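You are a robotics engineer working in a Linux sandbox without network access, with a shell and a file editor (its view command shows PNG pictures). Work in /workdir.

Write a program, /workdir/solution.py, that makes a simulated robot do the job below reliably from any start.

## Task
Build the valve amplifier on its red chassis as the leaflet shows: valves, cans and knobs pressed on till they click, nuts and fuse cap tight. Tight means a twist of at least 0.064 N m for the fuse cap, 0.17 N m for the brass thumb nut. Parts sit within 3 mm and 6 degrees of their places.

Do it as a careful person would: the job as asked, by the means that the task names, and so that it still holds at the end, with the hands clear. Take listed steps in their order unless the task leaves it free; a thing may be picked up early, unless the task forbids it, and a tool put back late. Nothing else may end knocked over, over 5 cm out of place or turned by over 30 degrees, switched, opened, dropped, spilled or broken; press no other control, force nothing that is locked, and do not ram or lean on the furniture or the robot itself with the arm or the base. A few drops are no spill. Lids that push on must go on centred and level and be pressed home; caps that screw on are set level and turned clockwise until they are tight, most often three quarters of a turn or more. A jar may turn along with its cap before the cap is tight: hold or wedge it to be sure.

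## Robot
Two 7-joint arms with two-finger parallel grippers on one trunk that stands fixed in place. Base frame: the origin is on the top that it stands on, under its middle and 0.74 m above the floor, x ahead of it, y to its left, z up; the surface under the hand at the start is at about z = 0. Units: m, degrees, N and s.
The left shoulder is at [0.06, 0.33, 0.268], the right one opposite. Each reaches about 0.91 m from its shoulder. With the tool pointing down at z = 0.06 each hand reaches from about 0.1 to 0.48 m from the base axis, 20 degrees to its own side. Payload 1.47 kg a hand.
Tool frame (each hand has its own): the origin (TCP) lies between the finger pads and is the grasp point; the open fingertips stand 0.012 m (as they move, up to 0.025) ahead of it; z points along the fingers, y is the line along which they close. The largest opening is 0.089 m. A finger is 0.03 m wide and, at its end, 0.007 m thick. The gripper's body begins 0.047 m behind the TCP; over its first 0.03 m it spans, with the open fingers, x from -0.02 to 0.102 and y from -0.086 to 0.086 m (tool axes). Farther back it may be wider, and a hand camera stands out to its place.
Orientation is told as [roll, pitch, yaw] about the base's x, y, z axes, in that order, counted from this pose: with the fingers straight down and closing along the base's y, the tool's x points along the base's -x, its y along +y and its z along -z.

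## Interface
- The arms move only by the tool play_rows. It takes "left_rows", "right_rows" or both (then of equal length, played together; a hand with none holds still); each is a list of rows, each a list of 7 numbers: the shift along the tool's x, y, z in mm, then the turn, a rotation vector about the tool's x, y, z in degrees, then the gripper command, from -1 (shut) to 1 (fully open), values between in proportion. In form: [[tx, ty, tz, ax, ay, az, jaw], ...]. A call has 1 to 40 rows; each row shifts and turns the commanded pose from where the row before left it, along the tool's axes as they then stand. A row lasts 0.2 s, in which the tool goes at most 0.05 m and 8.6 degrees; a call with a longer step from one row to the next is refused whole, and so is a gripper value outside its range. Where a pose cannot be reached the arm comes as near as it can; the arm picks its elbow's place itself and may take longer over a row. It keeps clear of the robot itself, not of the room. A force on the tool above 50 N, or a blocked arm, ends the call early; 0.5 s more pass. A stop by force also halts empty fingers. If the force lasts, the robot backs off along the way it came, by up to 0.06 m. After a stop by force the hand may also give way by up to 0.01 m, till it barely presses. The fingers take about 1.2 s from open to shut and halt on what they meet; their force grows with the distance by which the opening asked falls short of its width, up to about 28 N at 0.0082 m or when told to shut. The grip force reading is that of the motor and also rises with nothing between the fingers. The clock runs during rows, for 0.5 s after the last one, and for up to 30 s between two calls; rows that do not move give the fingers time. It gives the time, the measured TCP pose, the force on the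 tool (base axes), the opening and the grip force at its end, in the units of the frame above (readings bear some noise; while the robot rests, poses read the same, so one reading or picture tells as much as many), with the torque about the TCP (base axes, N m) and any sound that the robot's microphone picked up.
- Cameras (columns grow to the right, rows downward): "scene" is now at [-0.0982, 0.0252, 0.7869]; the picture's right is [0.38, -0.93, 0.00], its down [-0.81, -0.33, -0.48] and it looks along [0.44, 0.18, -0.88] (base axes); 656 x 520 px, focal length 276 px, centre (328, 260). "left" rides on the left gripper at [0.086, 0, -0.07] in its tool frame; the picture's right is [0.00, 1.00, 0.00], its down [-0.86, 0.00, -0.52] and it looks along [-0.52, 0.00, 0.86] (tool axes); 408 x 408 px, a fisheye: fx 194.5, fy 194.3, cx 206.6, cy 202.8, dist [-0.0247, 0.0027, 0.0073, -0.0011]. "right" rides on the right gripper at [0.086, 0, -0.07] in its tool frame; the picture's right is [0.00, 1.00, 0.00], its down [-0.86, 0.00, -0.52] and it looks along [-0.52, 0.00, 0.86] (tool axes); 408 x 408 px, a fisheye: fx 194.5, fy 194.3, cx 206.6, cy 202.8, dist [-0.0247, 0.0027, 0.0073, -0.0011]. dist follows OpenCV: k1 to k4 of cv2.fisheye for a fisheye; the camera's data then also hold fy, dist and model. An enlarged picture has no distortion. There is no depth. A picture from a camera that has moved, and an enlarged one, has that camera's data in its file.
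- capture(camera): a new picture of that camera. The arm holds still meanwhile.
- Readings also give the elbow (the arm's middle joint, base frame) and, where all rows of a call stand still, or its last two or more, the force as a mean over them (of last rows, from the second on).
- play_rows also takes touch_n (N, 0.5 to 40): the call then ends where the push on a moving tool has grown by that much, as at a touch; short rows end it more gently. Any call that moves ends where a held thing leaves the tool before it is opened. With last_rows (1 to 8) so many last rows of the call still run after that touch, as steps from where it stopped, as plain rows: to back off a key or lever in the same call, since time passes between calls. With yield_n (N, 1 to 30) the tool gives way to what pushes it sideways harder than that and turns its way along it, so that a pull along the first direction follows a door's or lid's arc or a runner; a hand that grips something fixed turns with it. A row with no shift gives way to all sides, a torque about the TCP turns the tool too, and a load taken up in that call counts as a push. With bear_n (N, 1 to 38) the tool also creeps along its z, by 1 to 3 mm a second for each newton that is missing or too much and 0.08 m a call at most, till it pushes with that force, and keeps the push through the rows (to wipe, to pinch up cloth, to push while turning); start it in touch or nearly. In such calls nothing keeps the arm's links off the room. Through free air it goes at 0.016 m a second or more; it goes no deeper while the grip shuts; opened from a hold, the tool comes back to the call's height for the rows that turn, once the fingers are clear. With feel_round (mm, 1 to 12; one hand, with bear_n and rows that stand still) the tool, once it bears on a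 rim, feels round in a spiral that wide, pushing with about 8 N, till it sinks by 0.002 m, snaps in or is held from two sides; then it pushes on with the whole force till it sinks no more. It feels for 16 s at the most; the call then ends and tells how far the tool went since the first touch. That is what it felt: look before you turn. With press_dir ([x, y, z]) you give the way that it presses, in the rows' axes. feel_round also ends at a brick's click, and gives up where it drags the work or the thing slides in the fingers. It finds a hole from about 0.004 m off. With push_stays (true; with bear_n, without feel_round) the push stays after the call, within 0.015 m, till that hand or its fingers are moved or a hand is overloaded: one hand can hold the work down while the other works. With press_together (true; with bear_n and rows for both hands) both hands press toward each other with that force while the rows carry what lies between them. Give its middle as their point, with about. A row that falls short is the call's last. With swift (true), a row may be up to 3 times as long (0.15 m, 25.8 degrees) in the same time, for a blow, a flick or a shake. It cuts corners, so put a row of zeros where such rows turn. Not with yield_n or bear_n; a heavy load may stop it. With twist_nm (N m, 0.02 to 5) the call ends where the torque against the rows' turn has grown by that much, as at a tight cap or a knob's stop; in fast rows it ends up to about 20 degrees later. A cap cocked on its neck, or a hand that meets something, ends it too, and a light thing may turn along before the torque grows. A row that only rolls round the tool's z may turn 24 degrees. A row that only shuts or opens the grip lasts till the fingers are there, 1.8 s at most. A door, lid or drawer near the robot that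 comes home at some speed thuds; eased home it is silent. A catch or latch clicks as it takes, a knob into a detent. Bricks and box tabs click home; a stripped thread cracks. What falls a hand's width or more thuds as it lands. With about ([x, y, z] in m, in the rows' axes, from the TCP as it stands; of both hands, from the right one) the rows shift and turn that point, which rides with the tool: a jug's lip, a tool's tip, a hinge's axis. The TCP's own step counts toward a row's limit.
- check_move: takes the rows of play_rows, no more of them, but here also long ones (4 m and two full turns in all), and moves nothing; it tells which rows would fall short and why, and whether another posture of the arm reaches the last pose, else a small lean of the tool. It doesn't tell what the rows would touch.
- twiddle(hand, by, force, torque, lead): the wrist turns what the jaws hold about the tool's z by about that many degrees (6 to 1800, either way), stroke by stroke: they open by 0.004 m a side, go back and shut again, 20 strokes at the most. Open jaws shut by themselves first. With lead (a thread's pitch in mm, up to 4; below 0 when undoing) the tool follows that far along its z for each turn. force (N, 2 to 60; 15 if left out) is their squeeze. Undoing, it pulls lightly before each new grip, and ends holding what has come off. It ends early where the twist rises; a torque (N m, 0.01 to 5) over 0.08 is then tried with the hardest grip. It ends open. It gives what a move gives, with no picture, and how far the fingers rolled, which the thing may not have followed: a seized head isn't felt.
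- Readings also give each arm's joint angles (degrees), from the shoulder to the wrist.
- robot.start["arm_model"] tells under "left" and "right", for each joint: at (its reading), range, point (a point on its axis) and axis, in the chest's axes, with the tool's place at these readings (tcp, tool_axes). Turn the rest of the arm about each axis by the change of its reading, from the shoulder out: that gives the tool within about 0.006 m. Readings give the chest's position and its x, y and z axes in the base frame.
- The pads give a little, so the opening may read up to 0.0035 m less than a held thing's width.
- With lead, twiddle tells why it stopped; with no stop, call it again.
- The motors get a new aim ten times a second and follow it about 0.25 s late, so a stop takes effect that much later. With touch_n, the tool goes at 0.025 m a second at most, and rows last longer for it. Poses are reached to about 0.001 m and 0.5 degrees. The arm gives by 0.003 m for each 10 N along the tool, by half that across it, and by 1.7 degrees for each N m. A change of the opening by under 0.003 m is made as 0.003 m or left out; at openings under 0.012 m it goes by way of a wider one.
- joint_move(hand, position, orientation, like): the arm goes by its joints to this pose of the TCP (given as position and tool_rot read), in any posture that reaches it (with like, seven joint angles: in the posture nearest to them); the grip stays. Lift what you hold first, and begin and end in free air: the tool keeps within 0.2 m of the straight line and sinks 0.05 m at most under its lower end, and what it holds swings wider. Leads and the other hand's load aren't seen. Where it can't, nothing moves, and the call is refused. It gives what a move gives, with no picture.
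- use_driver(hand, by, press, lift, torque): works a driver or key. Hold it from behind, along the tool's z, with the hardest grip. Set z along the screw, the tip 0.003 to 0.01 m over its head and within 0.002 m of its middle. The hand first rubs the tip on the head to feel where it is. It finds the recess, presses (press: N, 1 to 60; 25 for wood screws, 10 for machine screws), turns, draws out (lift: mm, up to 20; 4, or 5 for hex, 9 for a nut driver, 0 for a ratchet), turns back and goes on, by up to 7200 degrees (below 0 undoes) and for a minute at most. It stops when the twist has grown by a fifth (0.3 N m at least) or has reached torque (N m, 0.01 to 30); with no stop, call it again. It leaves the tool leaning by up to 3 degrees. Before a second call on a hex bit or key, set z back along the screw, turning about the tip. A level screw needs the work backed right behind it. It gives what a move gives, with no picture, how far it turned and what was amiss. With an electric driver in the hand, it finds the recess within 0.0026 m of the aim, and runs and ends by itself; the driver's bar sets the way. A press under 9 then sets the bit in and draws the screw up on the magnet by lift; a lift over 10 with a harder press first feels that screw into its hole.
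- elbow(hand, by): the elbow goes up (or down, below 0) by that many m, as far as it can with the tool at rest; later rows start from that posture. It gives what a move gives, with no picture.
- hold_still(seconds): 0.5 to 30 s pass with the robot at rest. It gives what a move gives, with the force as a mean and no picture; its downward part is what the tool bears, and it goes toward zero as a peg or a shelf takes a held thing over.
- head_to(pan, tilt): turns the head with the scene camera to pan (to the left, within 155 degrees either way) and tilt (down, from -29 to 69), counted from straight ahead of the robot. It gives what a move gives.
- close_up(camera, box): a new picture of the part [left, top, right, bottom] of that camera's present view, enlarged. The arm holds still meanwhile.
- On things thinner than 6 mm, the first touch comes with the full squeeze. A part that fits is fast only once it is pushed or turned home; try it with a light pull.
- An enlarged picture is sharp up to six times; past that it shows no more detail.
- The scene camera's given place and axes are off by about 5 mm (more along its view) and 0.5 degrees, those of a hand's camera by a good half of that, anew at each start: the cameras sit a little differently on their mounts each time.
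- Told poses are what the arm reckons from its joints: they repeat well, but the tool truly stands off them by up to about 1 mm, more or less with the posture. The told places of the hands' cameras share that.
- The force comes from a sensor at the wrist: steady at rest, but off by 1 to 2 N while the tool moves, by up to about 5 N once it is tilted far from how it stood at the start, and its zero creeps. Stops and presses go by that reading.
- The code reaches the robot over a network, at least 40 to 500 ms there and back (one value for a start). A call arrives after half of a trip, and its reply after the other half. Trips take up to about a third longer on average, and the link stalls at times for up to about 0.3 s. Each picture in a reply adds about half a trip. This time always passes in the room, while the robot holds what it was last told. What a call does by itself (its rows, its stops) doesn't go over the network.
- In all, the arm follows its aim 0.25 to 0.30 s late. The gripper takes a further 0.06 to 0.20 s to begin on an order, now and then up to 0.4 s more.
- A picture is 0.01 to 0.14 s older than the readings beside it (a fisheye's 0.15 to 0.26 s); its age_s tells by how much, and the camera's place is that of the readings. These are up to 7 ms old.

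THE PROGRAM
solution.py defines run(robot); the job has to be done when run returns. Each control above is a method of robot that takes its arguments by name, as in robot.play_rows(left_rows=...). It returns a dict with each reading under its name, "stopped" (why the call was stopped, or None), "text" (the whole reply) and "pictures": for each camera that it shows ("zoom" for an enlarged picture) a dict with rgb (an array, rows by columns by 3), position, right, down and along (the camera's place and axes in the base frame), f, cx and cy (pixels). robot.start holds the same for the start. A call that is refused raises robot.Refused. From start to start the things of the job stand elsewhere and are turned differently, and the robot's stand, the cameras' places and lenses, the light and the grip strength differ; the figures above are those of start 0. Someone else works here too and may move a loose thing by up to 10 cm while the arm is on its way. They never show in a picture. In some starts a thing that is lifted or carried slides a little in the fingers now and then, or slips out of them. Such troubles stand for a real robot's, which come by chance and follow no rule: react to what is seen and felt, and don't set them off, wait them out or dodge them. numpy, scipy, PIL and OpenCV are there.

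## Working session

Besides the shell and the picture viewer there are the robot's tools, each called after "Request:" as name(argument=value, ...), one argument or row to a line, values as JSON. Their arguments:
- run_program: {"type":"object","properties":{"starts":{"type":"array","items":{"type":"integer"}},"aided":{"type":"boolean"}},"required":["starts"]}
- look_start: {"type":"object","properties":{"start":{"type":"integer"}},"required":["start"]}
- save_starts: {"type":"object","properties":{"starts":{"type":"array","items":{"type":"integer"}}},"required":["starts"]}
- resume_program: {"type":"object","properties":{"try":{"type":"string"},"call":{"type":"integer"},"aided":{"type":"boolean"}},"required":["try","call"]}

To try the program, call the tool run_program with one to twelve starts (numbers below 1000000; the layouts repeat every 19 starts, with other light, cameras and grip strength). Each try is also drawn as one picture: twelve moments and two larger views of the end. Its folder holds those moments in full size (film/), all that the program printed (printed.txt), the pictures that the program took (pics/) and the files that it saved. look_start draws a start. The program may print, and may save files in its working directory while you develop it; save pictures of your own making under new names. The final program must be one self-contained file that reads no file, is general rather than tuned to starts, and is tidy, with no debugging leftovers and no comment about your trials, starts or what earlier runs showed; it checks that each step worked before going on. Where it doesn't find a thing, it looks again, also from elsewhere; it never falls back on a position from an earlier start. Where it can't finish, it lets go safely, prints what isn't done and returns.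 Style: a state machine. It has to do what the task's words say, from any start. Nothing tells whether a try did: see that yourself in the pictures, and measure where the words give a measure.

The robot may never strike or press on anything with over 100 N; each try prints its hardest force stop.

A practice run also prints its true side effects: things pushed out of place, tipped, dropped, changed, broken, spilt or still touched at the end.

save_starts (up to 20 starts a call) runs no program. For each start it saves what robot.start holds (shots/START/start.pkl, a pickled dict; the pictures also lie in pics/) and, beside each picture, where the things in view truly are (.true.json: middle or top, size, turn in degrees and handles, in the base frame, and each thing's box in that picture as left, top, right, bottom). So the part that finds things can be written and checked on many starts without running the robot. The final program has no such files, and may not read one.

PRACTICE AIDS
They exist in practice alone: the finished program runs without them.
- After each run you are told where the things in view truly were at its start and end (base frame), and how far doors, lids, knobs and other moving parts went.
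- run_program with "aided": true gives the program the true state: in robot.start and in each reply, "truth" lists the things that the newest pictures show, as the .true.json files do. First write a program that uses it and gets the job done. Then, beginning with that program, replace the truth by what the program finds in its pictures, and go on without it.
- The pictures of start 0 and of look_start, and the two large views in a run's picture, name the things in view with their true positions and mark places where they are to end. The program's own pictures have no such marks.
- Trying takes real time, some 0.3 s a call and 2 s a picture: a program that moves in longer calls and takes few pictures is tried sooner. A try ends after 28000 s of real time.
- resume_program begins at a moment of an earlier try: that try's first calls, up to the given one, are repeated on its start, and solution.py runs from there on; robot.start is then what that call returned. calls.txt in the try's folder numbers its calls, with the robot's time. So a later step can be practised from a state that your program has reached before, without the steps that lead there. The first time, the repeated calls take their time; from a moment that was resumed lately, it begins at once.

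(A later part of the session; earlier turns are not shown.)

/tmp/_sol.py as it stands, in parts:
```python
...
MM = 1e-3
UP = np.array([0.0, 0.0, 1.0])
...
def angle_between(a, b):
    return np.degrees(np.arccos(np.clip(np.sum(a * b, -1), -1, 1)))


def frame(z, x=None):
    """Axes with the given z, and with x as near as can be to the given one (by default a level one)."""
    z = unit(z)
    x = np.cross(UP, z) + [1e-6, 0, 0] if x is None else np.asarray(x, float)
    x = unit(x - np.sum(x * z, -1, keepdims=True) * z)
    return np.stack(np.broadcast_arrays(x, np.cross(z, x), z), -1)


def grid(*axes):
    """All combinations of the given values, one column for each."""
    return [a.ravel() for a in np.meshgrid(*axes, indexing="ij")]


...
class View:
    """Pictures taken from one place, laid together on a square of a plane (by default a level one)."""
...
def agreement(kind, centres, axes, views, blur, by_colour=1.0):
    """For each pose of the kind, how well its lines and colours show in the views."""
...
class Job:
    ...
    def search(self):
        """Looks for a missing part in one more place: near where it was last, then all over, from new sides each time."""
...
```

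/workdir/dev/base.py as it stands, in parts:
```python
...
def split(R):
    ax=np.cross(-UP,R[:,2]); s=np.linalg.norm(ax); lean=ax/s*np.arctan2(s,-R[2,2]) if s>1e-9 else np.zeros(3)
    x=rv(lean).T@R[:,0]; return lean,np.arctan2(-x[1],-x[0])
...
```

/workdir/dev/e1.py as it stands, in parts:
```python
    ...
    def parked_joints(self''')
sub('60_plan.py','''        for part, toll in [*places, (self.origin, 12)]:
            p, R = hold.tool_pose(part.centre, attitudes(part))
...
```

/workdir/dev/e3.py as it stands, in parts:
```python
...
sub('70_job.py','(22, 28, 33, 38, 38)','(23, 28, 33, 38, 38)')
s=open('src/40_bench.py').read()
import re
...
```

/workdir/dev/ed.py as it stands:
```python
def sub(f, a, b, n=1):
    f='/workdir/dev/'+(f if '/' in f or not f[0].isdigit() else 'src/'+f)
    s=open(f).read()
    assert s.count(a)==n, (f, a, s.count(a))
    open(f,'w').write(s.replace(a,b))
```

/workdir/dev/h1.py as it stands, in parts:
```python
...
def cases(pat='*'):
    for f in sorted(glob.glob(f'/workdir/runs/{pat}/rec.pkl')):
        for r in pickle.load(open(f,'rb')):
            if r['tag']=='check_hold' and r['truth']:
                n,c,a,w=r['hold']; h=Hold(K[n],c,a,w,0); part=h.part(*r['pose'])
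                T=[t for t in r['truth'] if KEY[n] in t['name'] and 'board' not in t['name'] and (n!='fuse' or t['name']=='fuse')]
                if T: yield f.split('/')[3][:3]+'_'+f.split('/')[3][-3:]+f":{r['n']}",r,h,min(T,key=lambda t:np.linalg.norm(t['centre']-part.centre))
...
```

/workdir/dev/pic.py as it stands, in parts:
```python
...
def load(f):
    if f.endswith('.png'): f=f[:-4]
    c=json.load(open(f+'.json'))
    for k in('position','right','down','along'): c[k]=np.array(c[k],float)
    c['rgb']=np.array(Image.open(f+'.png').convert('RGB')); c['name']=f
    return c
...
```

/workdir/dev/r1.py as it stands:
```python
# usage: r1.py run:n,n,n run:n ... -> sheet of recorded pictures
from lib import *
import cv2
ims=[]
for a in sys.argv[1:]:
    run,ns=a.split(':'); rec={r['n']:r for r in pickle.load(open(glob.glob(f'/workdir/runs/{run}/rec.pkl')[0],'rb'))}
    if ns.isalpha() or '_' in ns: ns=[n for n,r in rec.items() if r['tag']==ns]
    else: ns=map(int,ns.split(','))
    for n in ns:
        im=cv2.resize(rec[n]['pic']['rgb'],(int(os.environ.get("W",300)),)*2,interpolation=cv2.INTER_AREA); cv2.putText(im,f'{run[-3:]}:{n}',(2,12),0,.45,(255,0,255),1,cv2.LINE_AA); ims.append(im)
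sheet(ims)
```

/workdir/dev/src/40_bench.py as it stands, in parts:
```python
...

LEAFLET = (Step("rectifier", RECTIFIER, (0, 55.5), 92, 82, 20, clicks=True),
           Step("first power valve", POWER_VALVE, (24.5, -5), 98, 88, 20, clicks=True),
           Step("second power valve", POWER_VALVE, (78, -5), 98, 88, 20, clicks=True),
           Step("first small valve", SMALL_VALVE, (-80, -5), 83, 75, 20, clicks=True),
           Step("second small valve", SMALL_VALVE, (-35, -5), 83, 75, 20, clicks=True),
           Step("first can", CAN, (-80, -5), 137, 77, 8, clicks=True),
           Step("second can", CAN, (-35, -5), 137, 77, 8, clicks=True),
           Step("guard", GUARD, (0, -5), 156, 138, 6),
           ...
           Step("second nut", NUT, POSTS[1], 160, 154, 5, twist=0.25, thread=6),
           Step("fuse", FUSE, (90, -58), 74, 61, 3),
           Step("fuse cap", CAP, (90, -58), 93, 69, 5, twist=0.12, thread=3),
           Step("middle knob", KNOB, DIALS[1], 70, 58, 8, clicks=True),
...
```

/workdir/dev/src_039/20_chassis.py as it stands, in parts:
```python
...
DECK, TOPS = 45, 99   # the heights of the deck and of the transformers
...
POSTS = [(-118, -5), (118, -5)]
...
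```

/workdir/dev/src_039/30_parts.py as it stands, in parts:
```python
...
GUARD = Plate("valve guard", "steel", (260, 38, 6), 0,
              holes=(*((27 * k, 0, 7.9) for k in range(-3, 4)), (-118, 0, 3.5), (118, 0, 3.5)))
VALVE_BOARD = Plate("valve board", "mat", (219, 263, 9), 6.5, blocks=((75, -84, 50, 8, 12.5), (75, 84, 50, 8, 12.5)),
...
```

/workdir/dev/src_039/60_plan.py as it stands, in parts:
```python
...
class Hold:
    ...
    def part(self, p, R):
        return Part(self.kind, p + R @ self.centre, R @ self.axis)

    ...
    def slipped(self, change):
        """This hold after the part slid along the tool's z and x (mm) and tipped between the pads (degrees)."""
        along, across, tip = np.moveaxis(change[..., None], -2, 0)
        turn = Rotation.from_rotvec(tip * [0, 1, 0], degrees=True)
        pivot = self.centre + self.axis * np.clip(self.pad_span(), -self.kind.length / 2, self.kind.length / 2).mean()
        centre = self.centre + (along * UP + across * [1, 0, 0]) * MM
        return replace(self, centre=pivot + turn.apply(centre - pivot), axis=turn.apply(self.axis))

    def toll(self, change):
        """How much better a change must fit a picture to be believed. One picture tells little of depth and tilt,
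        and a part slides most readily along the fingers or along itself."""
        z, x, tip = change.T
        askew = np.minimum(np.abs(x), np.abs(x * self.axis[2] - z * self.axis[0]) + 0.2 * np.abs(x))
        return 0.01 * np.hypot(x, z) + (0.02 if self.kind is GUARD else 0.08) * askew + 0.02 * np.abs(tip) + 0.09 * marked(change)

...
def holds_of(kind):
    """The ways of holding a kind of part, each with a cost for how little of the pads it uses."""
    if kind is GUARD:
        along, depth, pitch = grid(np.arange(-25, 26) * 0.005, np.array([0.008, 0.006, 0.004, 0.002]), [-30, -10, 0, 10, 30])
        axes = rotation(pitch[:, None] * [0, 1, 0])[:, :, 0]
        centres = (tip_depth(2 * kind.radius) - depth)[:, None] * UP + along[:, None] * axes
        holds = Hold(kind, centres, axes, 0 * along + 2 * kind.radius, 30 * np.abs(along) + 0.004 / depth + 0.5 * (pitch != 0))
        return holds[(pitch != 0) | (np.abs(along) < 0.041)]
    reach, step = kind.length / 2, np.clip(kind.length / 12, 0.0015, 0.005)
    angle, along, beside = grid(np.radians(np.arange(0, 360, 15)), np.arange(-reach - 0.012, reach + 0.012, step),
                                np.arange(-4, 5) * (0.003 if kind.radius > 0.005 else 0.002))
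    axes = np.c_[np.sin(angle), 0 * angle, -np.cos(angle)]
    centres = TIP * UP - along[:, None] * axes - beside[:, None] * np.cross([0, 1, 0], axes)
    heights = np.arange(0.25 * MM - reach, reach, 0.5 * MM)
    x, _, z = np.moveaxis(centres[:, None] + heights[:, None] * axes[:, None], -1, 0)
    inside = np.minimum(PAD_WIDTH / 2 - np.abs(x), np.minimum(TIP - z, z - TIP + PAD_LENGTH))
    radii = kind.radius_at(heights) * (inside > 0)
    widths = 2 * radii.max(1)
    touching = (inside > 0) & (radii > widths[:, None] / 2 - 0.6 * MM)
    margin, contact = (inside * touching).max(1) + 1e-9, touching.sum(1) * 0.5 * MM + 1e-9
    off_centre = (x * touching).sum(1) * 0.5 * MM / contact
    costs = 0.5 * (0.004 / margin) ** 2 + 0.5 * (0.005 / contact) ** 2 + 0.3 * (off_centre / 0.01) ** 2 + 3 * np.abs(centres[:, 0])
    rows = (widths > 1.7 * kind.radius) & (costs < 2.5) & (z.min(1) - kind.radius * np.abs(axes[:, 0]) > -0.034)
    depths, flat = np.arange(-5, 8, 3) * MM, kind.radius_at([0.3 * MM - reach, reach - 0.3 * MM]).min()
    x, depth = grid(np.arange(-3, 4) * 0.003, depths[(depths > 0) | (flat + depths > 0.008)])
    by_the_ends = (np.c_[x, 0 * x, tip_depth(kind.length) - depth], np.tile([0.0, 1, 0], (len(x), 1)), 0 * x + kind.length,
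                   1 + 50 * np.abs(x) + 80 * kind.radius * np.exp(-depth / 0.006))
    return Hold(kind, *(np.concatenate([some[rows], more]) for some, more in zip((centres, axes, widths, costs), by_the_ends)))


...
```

```bash
cd /workdir/dev; grep "close_up" ../runs/040_start366/log.txt | awk '$1>=355 && $1<=390 {printf "%s ",$1}'; grep "close_up" ../runs/039_start347/log.txt | awk '$1>=208 && $1<=216 {printf "%s ",$1}'; W=400 python r1.py 040_start366:360,363,386,176 039_start347:211,214; ls h*.py; head -30 h5.py
```

```text
360 363 373 383 386 211 214 h1.py
h2.py
h3.py
h4.py
h5.py
from h1 import *
def check(r,hold):
    (p,R)=r['pose']; kind=hold.kind; camera=types.SimpleNamespace(error=r['error'],wood=r['wood'],place=(r['pic']['position']-p)@R)
    centre = p + R @ hold.centre
    half, axes = min(kind.length / 2 + kind.radius / 2, 0.045) + 0.012, frame(p + R @ camera.place - centre, R[:, 1])
    view = View([r['pic']], camera, centre, half, half / 200, axes)
    out=[]
    for first in((1, 1, (8, 6, 3), 8),(1,.5,(2,1,1),8)):
      changes = np.zeros((1, 3))
      for blur, step, counts, keep in (first, (0.5, 0.4, (2, 2, 2), 3), (0.3, 0.15, (2, 2, 2), 1)):
        around = np.stack(grid(*(np.arange(-count, count + 1) for count in counts)), 1) * step * [1.4, 1.4, 4]
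        changes = (changes[:, None] + around).reshape(-1, 3)
        if first[1]==.5: changes=changes[(np.hypot(*changes[:,:2].T)<2.2)&(abs(changes[:,2])<4)]
        tried = hold.slipped(changes)
        raw=agreement(kind, p + tried.centre @ R.T, tried.axis @ R.T, [view], blur * MM, 0)
        scores = raw - hold.toll(changes)
        changes = changes[np.argsort(-scores)[:keep]]
      out.append((changes[0],scores.max()))
    return out
for name,r,h,t in cases('02*'):
    if abs(t['tilt']-180)<3: continue
    p,R=r['pose']; (c,s),(c0,s0)=check(r,h); g=h.slipped(c)
    e0,e1=(np.linalg.norm(x.part(p,R).centre-t['centre'])*1e3 for x in(h,g))
    if np.hypot(*c[:2])>2.2 or abs(c[2])>4 or e0>3.3: print(name,h.kind.name[:9].ljust(9),c,f's {s:.2f} near {s0:.2f} gain {s-s0:.2f}  err {e0:.1f}->{e1:.1f}',f"tilt {angle_between(h.part(p,R).axis,UP):.0f}->{angle_between(g.part(p,R).axis,UP):.0f}/{t['tilt']}")
```

View /workdir/pics/m.png

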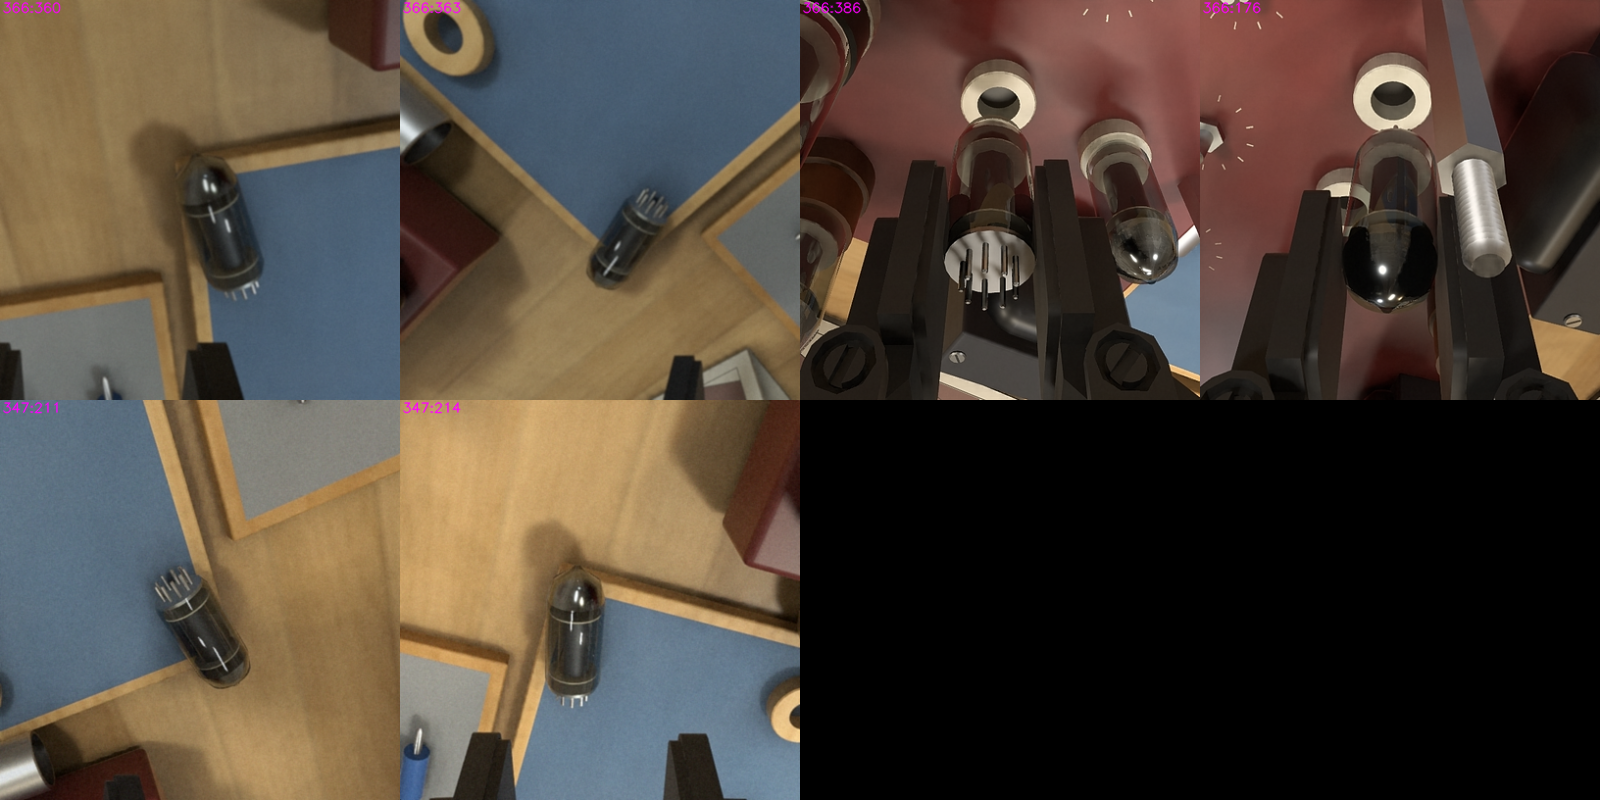

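```bash
cd /workdir/dev; cat h1.py | head -30; cat > j1.py <<'E'
import glob,pickle,numpy as np,collections,re
D=collections.defaultdict(list)
for d in sorted(sum([glob.glob(f'/workdir/runs/{r}_*') for r in ('030','036','039','040')],[])):
    try: rec=pickle.load(open(d+'/rec.pkl','rb'))
    except Exception: continue
    seen={}
    for r in rec:
        c=[t for t in r['truth'] if 'chassis' in t['name']]
        if not c: continue
        c=c[0]; a=np.radians(c['yaw']); R=np.array([[np.cos(a),-np.sin(a)],[np.sin(a),np.cos(a)]])
        for t in r['truth']:
            if t is c or not .05<t['centre'][2]<.15 or t['tilt']>3 and 'guard' not in t['name']: continue
            s=(np.array(t['centre'][:2])-c['centre'][:2])@R*1e3
            z={'small valve':.075,'screening can':.077,'power valve':.088,'rectifier valve':.082,'cream knob':.058,'fuse':.061,'fuse cap':.066,'brass thumb nut':.148,'valve guard':.138}.get(t['name'])
            if z and abs(t['centre'][2]-z)<.0015 and abs(s[0])<135 and abs(s[1])<85: seen[t['name'],round(s[0]/10+.25)//2]=s
    for k,s in seen.items(): D[k].append(s)
for k,v in sorted(D.items()):
    if len(v)>5: print(k,len(v),np.mean(v,0).round(2),np.std(v,0).round(2))
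E
python j1.py; grep -n "POSTS\|DIALS" src/20_chassis.py | head
```

```text
from lib import *
build(globals()); G=globals()
import types
np.set_printoptions(precision=1,suppress=True,linewidth=200)
K={k.name:k for k in G.values() if isinstance(k,(Round,Plate))}
KEY={'rectifier':'rectifier','power valve':'power','small valve':'small','screening can':'screening can','fuse cap':'fuse cap','knob':'knob','thumb nut':'nut','fuse':'fuse','valve guard':'guard'}
def cases(pat='*'):
    for f in sorted(glob.glob(f'/workdir/runs/{pat}/rec.pkl')):
        for r in pickle.load(open(f,'rb')):
            if r['tag']=='check_hold' and r['truth']:
                n,c,a,w=r['hold']; h=Hold(K[n],c,a,w,0); part=h.part(*r['pose'])
                T=[t for t in r['truth'] if KEY[n] in t['name'] and 'board' not in t['name'] and (n!='fuse' or t['name']=='fuse')]
                if T: yield f.split('/')[3][:3]+'_'+f.split('/')[3][-3:]+f":{r['n']}",r,h,min(T,key=lambda t:np.linalg.norm(t['centre']-part.centre))
def mkview(r,h,centre=None):
    p,R=r['pose']; part=h.part(p,R); eye=true_place(r['pic'],r['error'])[0]
    half=min(np.hypot(h.kind.length/2,h.kind.radius),.05)+.012
    return View([r['pic']],cam(r['error'],r['wood']),part.centre,half,half/200,frame(eye-part.centre,R[:,1]))
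def lines_only(kind,centres,axes,view,blur):
    own,(points,across,outline,faces,colours)=kind.showing(axes,unit(view.eye-centres))
    points,beside=(view.pixels(some@np.float32(np.swapaxes(own,1,2))+np.float32(centres[:,None])) for some in(points,points+MM*across))
    (u,v),(even,odd)=np.moveaxis(beside-points,-1,0),np.moveaxis(sampled(view.at_level(blur)[1],points),-1,0)
    w=sampled(view.seen,points)
    return (((even*(u*u-v*v)+odd*2*u*v)/(u*u+v*v+1e-6))*w).mean(1)/(w.mean(1)+.1)
def fit(h,pose,view,tol=0.0):
    p,R=pose; best=np.zeros((1,3))
    def ev(o,blur):
        c=h.centre+np.c_[o[:,0],0*o[:,0],o[:,1]]*MM; a=rotation(np.outer(o[:,2],[0,1,0]))@h.axis
        return lines_only(h.kind,p+c@R.T,a@R.T,view,blur)-tol*np.linalg.norm(o*[1,.6,.4],axis=1)
    for blur,step,n,keep in((1.0,1.5,8,8),(.5,.6,3,3),(.3,.25,3,1)):
        s=np.arange(-n,n+1)*step; o=(best[:,None]+np.stack(grid(s,s,2*s[n-min(n,5):n+min(n,5)+1]),1)).reshape(-1,3)
('brass thumb nut', -6) 35 [-119.     -4.86] [0.23 0.63]
('brass thumb nut', 6) 35 [119.01  -5.24] [0.31 0.68]
('cream knob', -5) 35 [-100.09  -56.91] [0.45 0.4 ]
('cream knob', -2) 35 [-45.16 -56.99] [0.46 0.36]
('fuse', 4) 35 [ 89.91 -59.22] [0.51 0.73]
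('fuse cap', 4) 35 [ 89.9  -59.25] [0.38 0.64]
('power valve', 1) 39 [24.19 -4.96] [0.59 0.77]
('power valve', 4) 39 [78.08 -5.21] [0.5 0.6]
('rectifier valve', 0) 39 [ 0.24 55.93] [0.61 0.55]
('screening can', -4) 38 [-81.97  -4.89] [0.23 0.35]
('screening can', -2) 38 [-35.97  -4.91] [0.29 0.38]
('small valve', -4) 38 [-81.68  -4.99] [0.57 0.51]
('small valve', -2) 38 [-35.88  -5.07] [0.37 0.39]
('valve guard', 0) 36 [-0.16 -5.15] [0.78 0.63]
5:DIALS = [(-100, -57), (-45, -57), (10, -57)]
6:POSTS = [(-118, -5), (118, -5)]
8:                  *[("rod", x, y, DECK, 135, 6) for x, y in POSTS], *[("rod", x, y, 135, 153, 3) for x, y in POSTS],
9:                  *[("rod", x, y, DECK, 60, 3) for x, y in DIALS], ("rod", 90, -58, DECK, 58, 7),
31:        posts = [(*post, DECK) for post in POSTS]
37:        return self.at([(x, y + side, DECK) for x, y in DIALS for side in (-15, 15)])
80:    rows = [round((x - xs[0]) / DIAL_STEP) for x, _ in DIALS]
115:        return [np.array([on_level(picture, errors[hand], pixel, DECK * MM) - guess.at([*DIALS[number], DECK])
```

```bash
cd /workdir/dev; sed -n 1,62p src/20_chassis.py; sed -n 1,80p src/10_robot.py
```

```text
# ---------------------------------------------------------------------------------------------- the chassis

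# mm, in the chassis's own axes: x along the row of sockets, y toward the transformers, z up from the bench
DECK, TOPS = 45, 99   # the heights of the deck and of the transformers
DIALS = [(-100, -57), (-45, -57), (10, -57)]
POSTS = [(-118, -5), (118, -5)]
CHASSIS_SOLIDS = [("box", 0, 0, 0, DECK, 270, 170), *[("box", x, 55, DECK, TOPS, 72, 46) for x in (-87, 87)],
                  *[("rod", x, y, DECK, 135, 6) for x, y in POSTS], *[("rod", x, y, 135, 153, 3) for x, y in POSTS],
                  *[("rod", x, y, DECK, 60, 3) for x, y in DIALS], ("rod", 90, -58, DECK, 58, 7),
                  ("rod", 0, 55, DECK, 56, 16), ("rod", 25, -5, DECK, 56, 17), ("rod", 78, -5, DECK, 56, 17),
                  ("rod", -80, -5, DECK, 56, 12), ("rod", -35, -5, DECK, 56, 12)]


@dataclass
class Chassis:
    x: float
    y: float
    yaw: float

    def at(self, local):
        """Base-frame places of points given in the chassis's mm."""
        return np.asarray(local, float) * MM @ rotation(self.yaw * UP).T + [self.x, self.y, 0]

    def solids(self):
        return [box(self.at([x, y, (low + high) / 2]), np.array([*size, high - low]) * MM, self.yaw) if shape == "box"
                else rod(self.at([x, y, low]), self.at([x, y, high]), size[0] * MM)
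                for shape, x, y, low, high, *size in CHASSIS_SOLIDS]

    def updated(self, seen):
        """The pose after a new sighting: halfway to it if it differs no more than sightings do."""
        posts = [(*post, DECK) for post in POSTS]
        if np.linalg.norm(seen.at(posts) - self.at(posts), axis=1).max() > 0.002:
            return seen
        return Chassis((self.x + seen.x) / 2, (self.y + seen.y) / 2, (self.yaw + seen.yaw) / 2)

    def dial_marks(self):
        return self.at([(x, y + side, DECK) for x, y in DIALS for side in (-15, 15)])

    def dial_strip(self):
        return self.at([[x, y, DECK] for x in (-135, 45) for y in (-92, -22)])


def lattice(xs, ys, z):
    return np.stack(np.broadcast_arrays(xs[:, None], ys[None, :], z), -1).astype(float)


def resample(picture, error, points):
    """The picture's colours at a lattice of points, and how many pixels inside its frame each of them lies."""
    pixels = project(picture, error, points).astype(np.float32)
    inside = np.minimum(pixels, picture["rgb"].shape[0] - 1 - pixels).min(-1)
    colours = cv2.remap(picture["rgb"].astype(np.float32), pixels, None, cv2.INTER_CUBIC, borderMode=cv2.BORDER_REPLICATE)
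    return np.maximum(colours, 0), inside


def blurred(image, sigma):
    return cv2.GaussianBlur(image.astype(np.float32), (0, 0), sigma)


def disc(radius):
    return cv2.getStructuringElement(cv2.MORPH_ELLIPSE, (2 * radius + 1, 2 * radius + 1))


# ---------------------------------------------------------------------------------------------- the robot

FULL_OPENING = 0.0887
PAD_WIDTH, PAD_LENGTH = 0.030, 0.037
MAST = rod([0, 0, 0], [-0.03, 0, 0.7], 0.055)
PARK = {"left": (45, 0.45, 0.28), "right": (-20, 0.36, 0.28)}   # bearing and distance from the shoulder, height


def tip_depth(opening):
    """How far the fingertips stand ahead of the TCP; the fingers swing on 55 mm links."""
    return np.sqrt(0.055 ** 2 - (opening / 2 - 0.009) ** 2) - 0.0299


def pointing_down(camera_bearing):
    return frame(-UP, heading(camera_bearing))


def finger_points(opening):
    """The skin of both fingers and their links, in tool axes."""
    inner, tip = opening / 2 / MM, tip_depth(opening) / MM
    pieces = [box([0, inner + 3.5, tip - 18.5], [30, 7, 37]).surface(5),
              box([0, inner + 10, tip - 25], [15, 6, 32]).surface(7),
              box([0, inner + 11, tip - 52], [30, 14, 30]).surface(10)]
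    elbow = min(inner + 52, 86)
    for a, b in (((inner + 15, tip - 40), (elbow, tip - 66)), ((elbow, tip - 68), (50, tip - 92))):
        pieces += [np.linspace([x, *a], [x, *b], 10) for x in (-8, 0, 8)]
    finger = np.vstack(pieces) * MM
    return np.vstack([finger, finger * [1, -1, 1]])


def body_points():
    """The skin of the gripper's body, its camera and the wrist, in tool axes."""
    pieces = []
    for z in np.arange(-46, -151, -8):
        share = (-46 - z) / 104
        ring = heading(np.arange(0, 360, 10.0))
        ring = np.sign(ring) * np.abs(ring) ** (0.5 + 0.4 * share)
        pieces.append(ring * [28 + 9 * share, 51 - 7 * share ** 3, 0] + [4 - 4 * share, 0, z])
    pieces += [pieces[0] * [scale, scale, 1] for scale in (0.35, 0.7)]
    pieces += [rod([0, 0, -165], [0, 0, -285], 52).surface(16),
               box([-45, 0, -101], [26, 36, 38]).surface(9),
               Solid(np.array([89.0, 0, -82]), rotation([0, -31, 0]), np.array([14.0, 14, 12])).surface(8),
               rod([33, 0, -120], [80, 0, -90], 6).surface(9)]
    return np.vstack(pieces) * MM


BODY_POINTS = body_points()


@cache
def hand_points(opening):
    return np.vstack([finger_points(opening), BODY_POINTS])


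class Arm:
    """Kinematics of one arm, from the robot's own description of it."""

    def __init__(self, model, chest, chest_axes):
        chest_axes = np.array(chest_axes)
        self.at = np.array(model["at"])
        self.low, self.high = np.array(model["range"]).T
        self.points = np.array(model["point"]) @ chest_axes + chest
        self.axes = unit(np.array(model["axis"]) @ chest_axes)
        self.tcp = np.array(model["tcp"]) @ chest_axes + chest
        tool = np.array(model["tool_axes"]) @ chest_axes
        self.tool = frame(tool[2], tool[0])
        self.shoulder = self.points[1]
        self.foot = self.shoulder * [1, 1, 0]

    def forward(self, q):
        """For rows of joint angles: the tool's position and axes, and each joint's point and axis."""
        turn, shift = np.tile(np.eye(3), (len(q), 1, 1)), np.zeros((len(q), 3))
        points, axes = [], []
        for j in range(7):
            points.append(turn @ self.points[j] + shift)
            axes.append(turn @ self.axes[j])
            turn = turn @ rotation(self.axes[j] * (q[:, j, None] - self.at[j]))
            shift = points[-1] - turn @ self.points[j]
        return turn @ self.tcp + shift, turn @ self.tool, np.stack(points, 1), np.stack(axes, 1)
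```

```bash
cd /workdir/dev; cat > j2.py <<'E'
import glob,numpy as np,collections,re
D=collections.defaultdict(list)
for d in sorted(sum([glob.glob(f'/workdir/runs/{r}_*') for r in ('039','040')],[])):
    last=None; st=None
    for l in open(d+'/log.txt'):
        m=re.search(r'CHASSIS (\S+) (\S+) (\S+)',l)
        if m: ch=list(map(float,m.groups()))
        m=re.search(r'== (\w+) (.*)',l)
        if m:
            if st and st[0]=='FIT' and m[1] in('CHOOSE','TIGHTEN') and last and hold.startswith(('phi0','phi-0')) and re.search(r'x-?0$',hold):
                a=np.radians(ch[2]); R=np.array([[np.cos(a),-np.sin(a)],[np.sin(a),np.cos(a)]])
                D[st[1]].append((np.array(last[:2])-ch[:2])@R)
            st=m.groups(); last=None
        m=re.search(r'\]  [LR] (phi\S+|end)',l)
        if m: hold=m[1]
        m=re.search(r'bear_n.* [LR] \[([^\]]*)\]',l)
        if m: last=list(map(float,m[1].split(',')))
for k,v in D.items(): print(k,len(v),np.median(v,0).round(1),np.std(v,0).round(1))
E
python j2.py
```

```text
rectifier 11 [-0.  55.9] [0.7 0.6]
first power valve 8 [24.4 -4.3] [0.5 1.1]
second power valve 10 [78.3 -5.4] [0.6 0.5]
first small valve 8 [-81.   -5.4] [0.6 0.5]
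first nut 8 [-118.9   -4.8] [0.4 0.6]
fuse cap 8 [ 90.1 -59.3] [0.4 0.6]
middle knob 7 [-44.7 -57.2] [0.7 0.5]
second can 9 [-36.   -4.7] [0.9 0.5]
second nut 8 [118.7  -5.4] [0.5 0.9]
right knob 4 [ 10.5 -57.4] [0.3 0.5]
second small valve 9 [-36.5  -5.6] [0.8 0.8]
first can 8 [-82.2  -4.9] [1. 1.]
fuse 7 [ 89.9 -58. ] [0.4 0.5]
```

```bash
cd /workdir/dev; cp -r src src_040; cat > e8.py <<'E'
from ed import sub
sub('20_chassis.py','POSTS = [(-118, -5), (118, -5)]\n','''POSTS = [(-119, -5), (119, -5)]
POWER_SOCKETS = [(24, -5), (78, -5)]
SMALL_SOCKETS = [(-82, -5), (-36, -5)]
RECTIFIER_SOCKET = (0, 56)
FUSE_HOLDER = (90, -59)
''')
sub('20_chassis.py','''("rod", 90, -58, DECK, 58, 7),
                  ("rod", 0, 55, DECK, 56, 16), ("rod", 25, -5, DECK, 56, 17), ("rod", 78, -5, DECK, 56, 17),
                  ("rod", -80, -5, DECK, 56, 12), ("rod", -35, -5, DECK, 56, 12)]''','''("rod", *FUSE_HOLDER, DECK, 58, 7),
                  *[("rod", x, y, DECK, 56, 17) for x, y in POWER_SOCKETS], ("rod", *RECTIFIER_SOCKET, DECK, 56, 16),
                  *[("rod", x, y, DECK, 56, 12) for x, y in SMALL_SOCKETS]]''')
sub('30_parts.py','(-118, 0, 3.5), (118, 0, 3.5)))','*((x, 0, 3.5) for x, _ in POSTS)))')
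for old,new in (('RECTIFIER, (0, 55.5)','RECTIFIER, RECTIFIER_SOCKET'),('POWER_VALVE, (24.5, -5)','POWER_VALVE, POWER_SOCKETS[0]'),('POWER_VALVE, (78, -5)','POWER_VALVE, POWER_SOCKETS[1]'),
    ('SMALL_VALVE, (-80, -5)','SMALL_VALVE, SMALL_SOCKETS[0]'),('SMALL_VALVE, (-35, -5)','SMALL_VALVE, SMALL_SOCKETS[1]'),('CAN, (-80, -5)','CAN, SMALL_SOCKETS[0]'),('CAN, (-35, -5)','CAN, SMALL_SOCKETS[1]'),
    ('FUSE, (90, -58)','FUSE, FUSE_HOLDER'),('CAP, (90, -58)','CAP, FUSE_HOLDER')): sub('40_bench.py',old,new)
sub('60_plan.py','grid(np.arange(-25, 26) * 0.005, np.array([0.008','grid(np.arange(-13, 14) * 0.005, np.array([0.008')
E
python e8.py; cat > j3.py <<'E'
from h1 import *
import collections
def best(r,hold,view,p,R):
    kind=hold.kind; changes=np.zeros((1,3))
    for blur, step, counts, keep in ((1,1,(5,1,1),3), (0.5, 0.4, (2, 1, 1), 1)):
        around = np.stack(grid(*(np.arange(-count, count + 1) for count in counts)), 1) * step * [1.4, 1.4, 4]
        changes = (changes[:, None] + around).reshape(-1, 3)
        tried = hold.slipped(changes)
        scores=agreement(kind, p + tried.centre @ R.T, tried.axis @ R.T, [view], blur * MM, BC) - hold.toll(changes)
        changes = changes[np.argsort(-scores)[:keep]]
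    return scores.max()
D=collections.defaultdict(list)
for pat in ('037*305','039*','040*'):
  for name,r,h,t in cases(pat):
    if h.kind.name in('valve guard','fuse') or h.axis[2]>-.6: continue
    (p,R)=r['pose']; kind=h.kind; camera=types.SimpleNamespace(error=r['error'],wood=r['wood'],place=(r['pic']['position']-p)@R)
    centre = p + R @ h.centre
    half, axes = min(kind.length / 2 + kind.radius / 2, 0.045) + 0.012, frame(p + R @ camera.place - centre, R[:, 1])
    view = View([r['pic']], camera, centre, half, half / 200, axes)
    o=[]
    for BC in(0,): o+=[best(r,h,view,p,R),best(r,replace(h,axis=-h.axis),view,p,R)]
    wrong=abs(angle_between(h.part(p,R).axis,UP)-t['tilt'])
    if wrong>20: print(name,kind.name,t['tilt'],np.round(o,2).tolist())
    else: D[kind.name].append(o)
for k,v in D.items():
    v=np.array(v); print(k,len(v),'own',np.percentile(v[:,0],[0,5,50]).round(2).tolist(),'flip-own',np.percentile(v[:,1]-v[:,0],[50,95,100]).round(2).tolist())
E
time python j3.py
```

```text
039_347:254 small valve 48 [0.44, 0.24]
039_347:261 small valve 48 [0.38, 0.2]
039_347:274 small valve 49 [0.35, 0.18]
039_347:280 small valve 49 [0.49, 0.27]
039_347:293 small valve 50 [0.4, 0.26]
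040_366:206 small valve 47 [0.26, 0.07]
040_366:212 small valve 47 [0.29, 0.13]
040_366:265 small valve 91 [0.16, 0.12]
040_366:315 small valve 89 [0.18, 0.1]
040_366:386 small valve 180 [0.52, 0.38]
040_366:412 small valve 174 [0.49, 0.32]
040_366:418 small valve 174 [0.45, 0.32]
040_366:444 small valve 175 [0.51, 0.45]
040_366:450 small valve 175 [0.49, 0.39]
040_366:478 small valve 175 [0.5, 0.55]
rectifier 15 own [0.31, 0.39, 0.55] flip-own [-0.23, -0.06, -0.05]
power valve 32 own [0.37, 0.43, 0.56] flip-own [-0.27, -0.14, -0.07]
small valve 34 own [0.28, 0.41, 0.64] flip-own [-0.27, -0.12, 0.07]
screening can 36 own [0.24, 0.41, 0.79] flip-own [-0.2, 0.01, 0.05]
thumb nut 66 own [0.5, 0.64, 0.85] flip-own [-0.36, -0.23, -0.1]
fuse cap 25 own [0.26, 0.29, 0.56] flip-own [-0.03, 0.06, 0.1]
knob 32 own [0.54, 0.62, 0.73] flip-own [-0.19, 0.03, 0.06]
real	0m20.528s
user	0m19.901s
sys	0m1.121s
```

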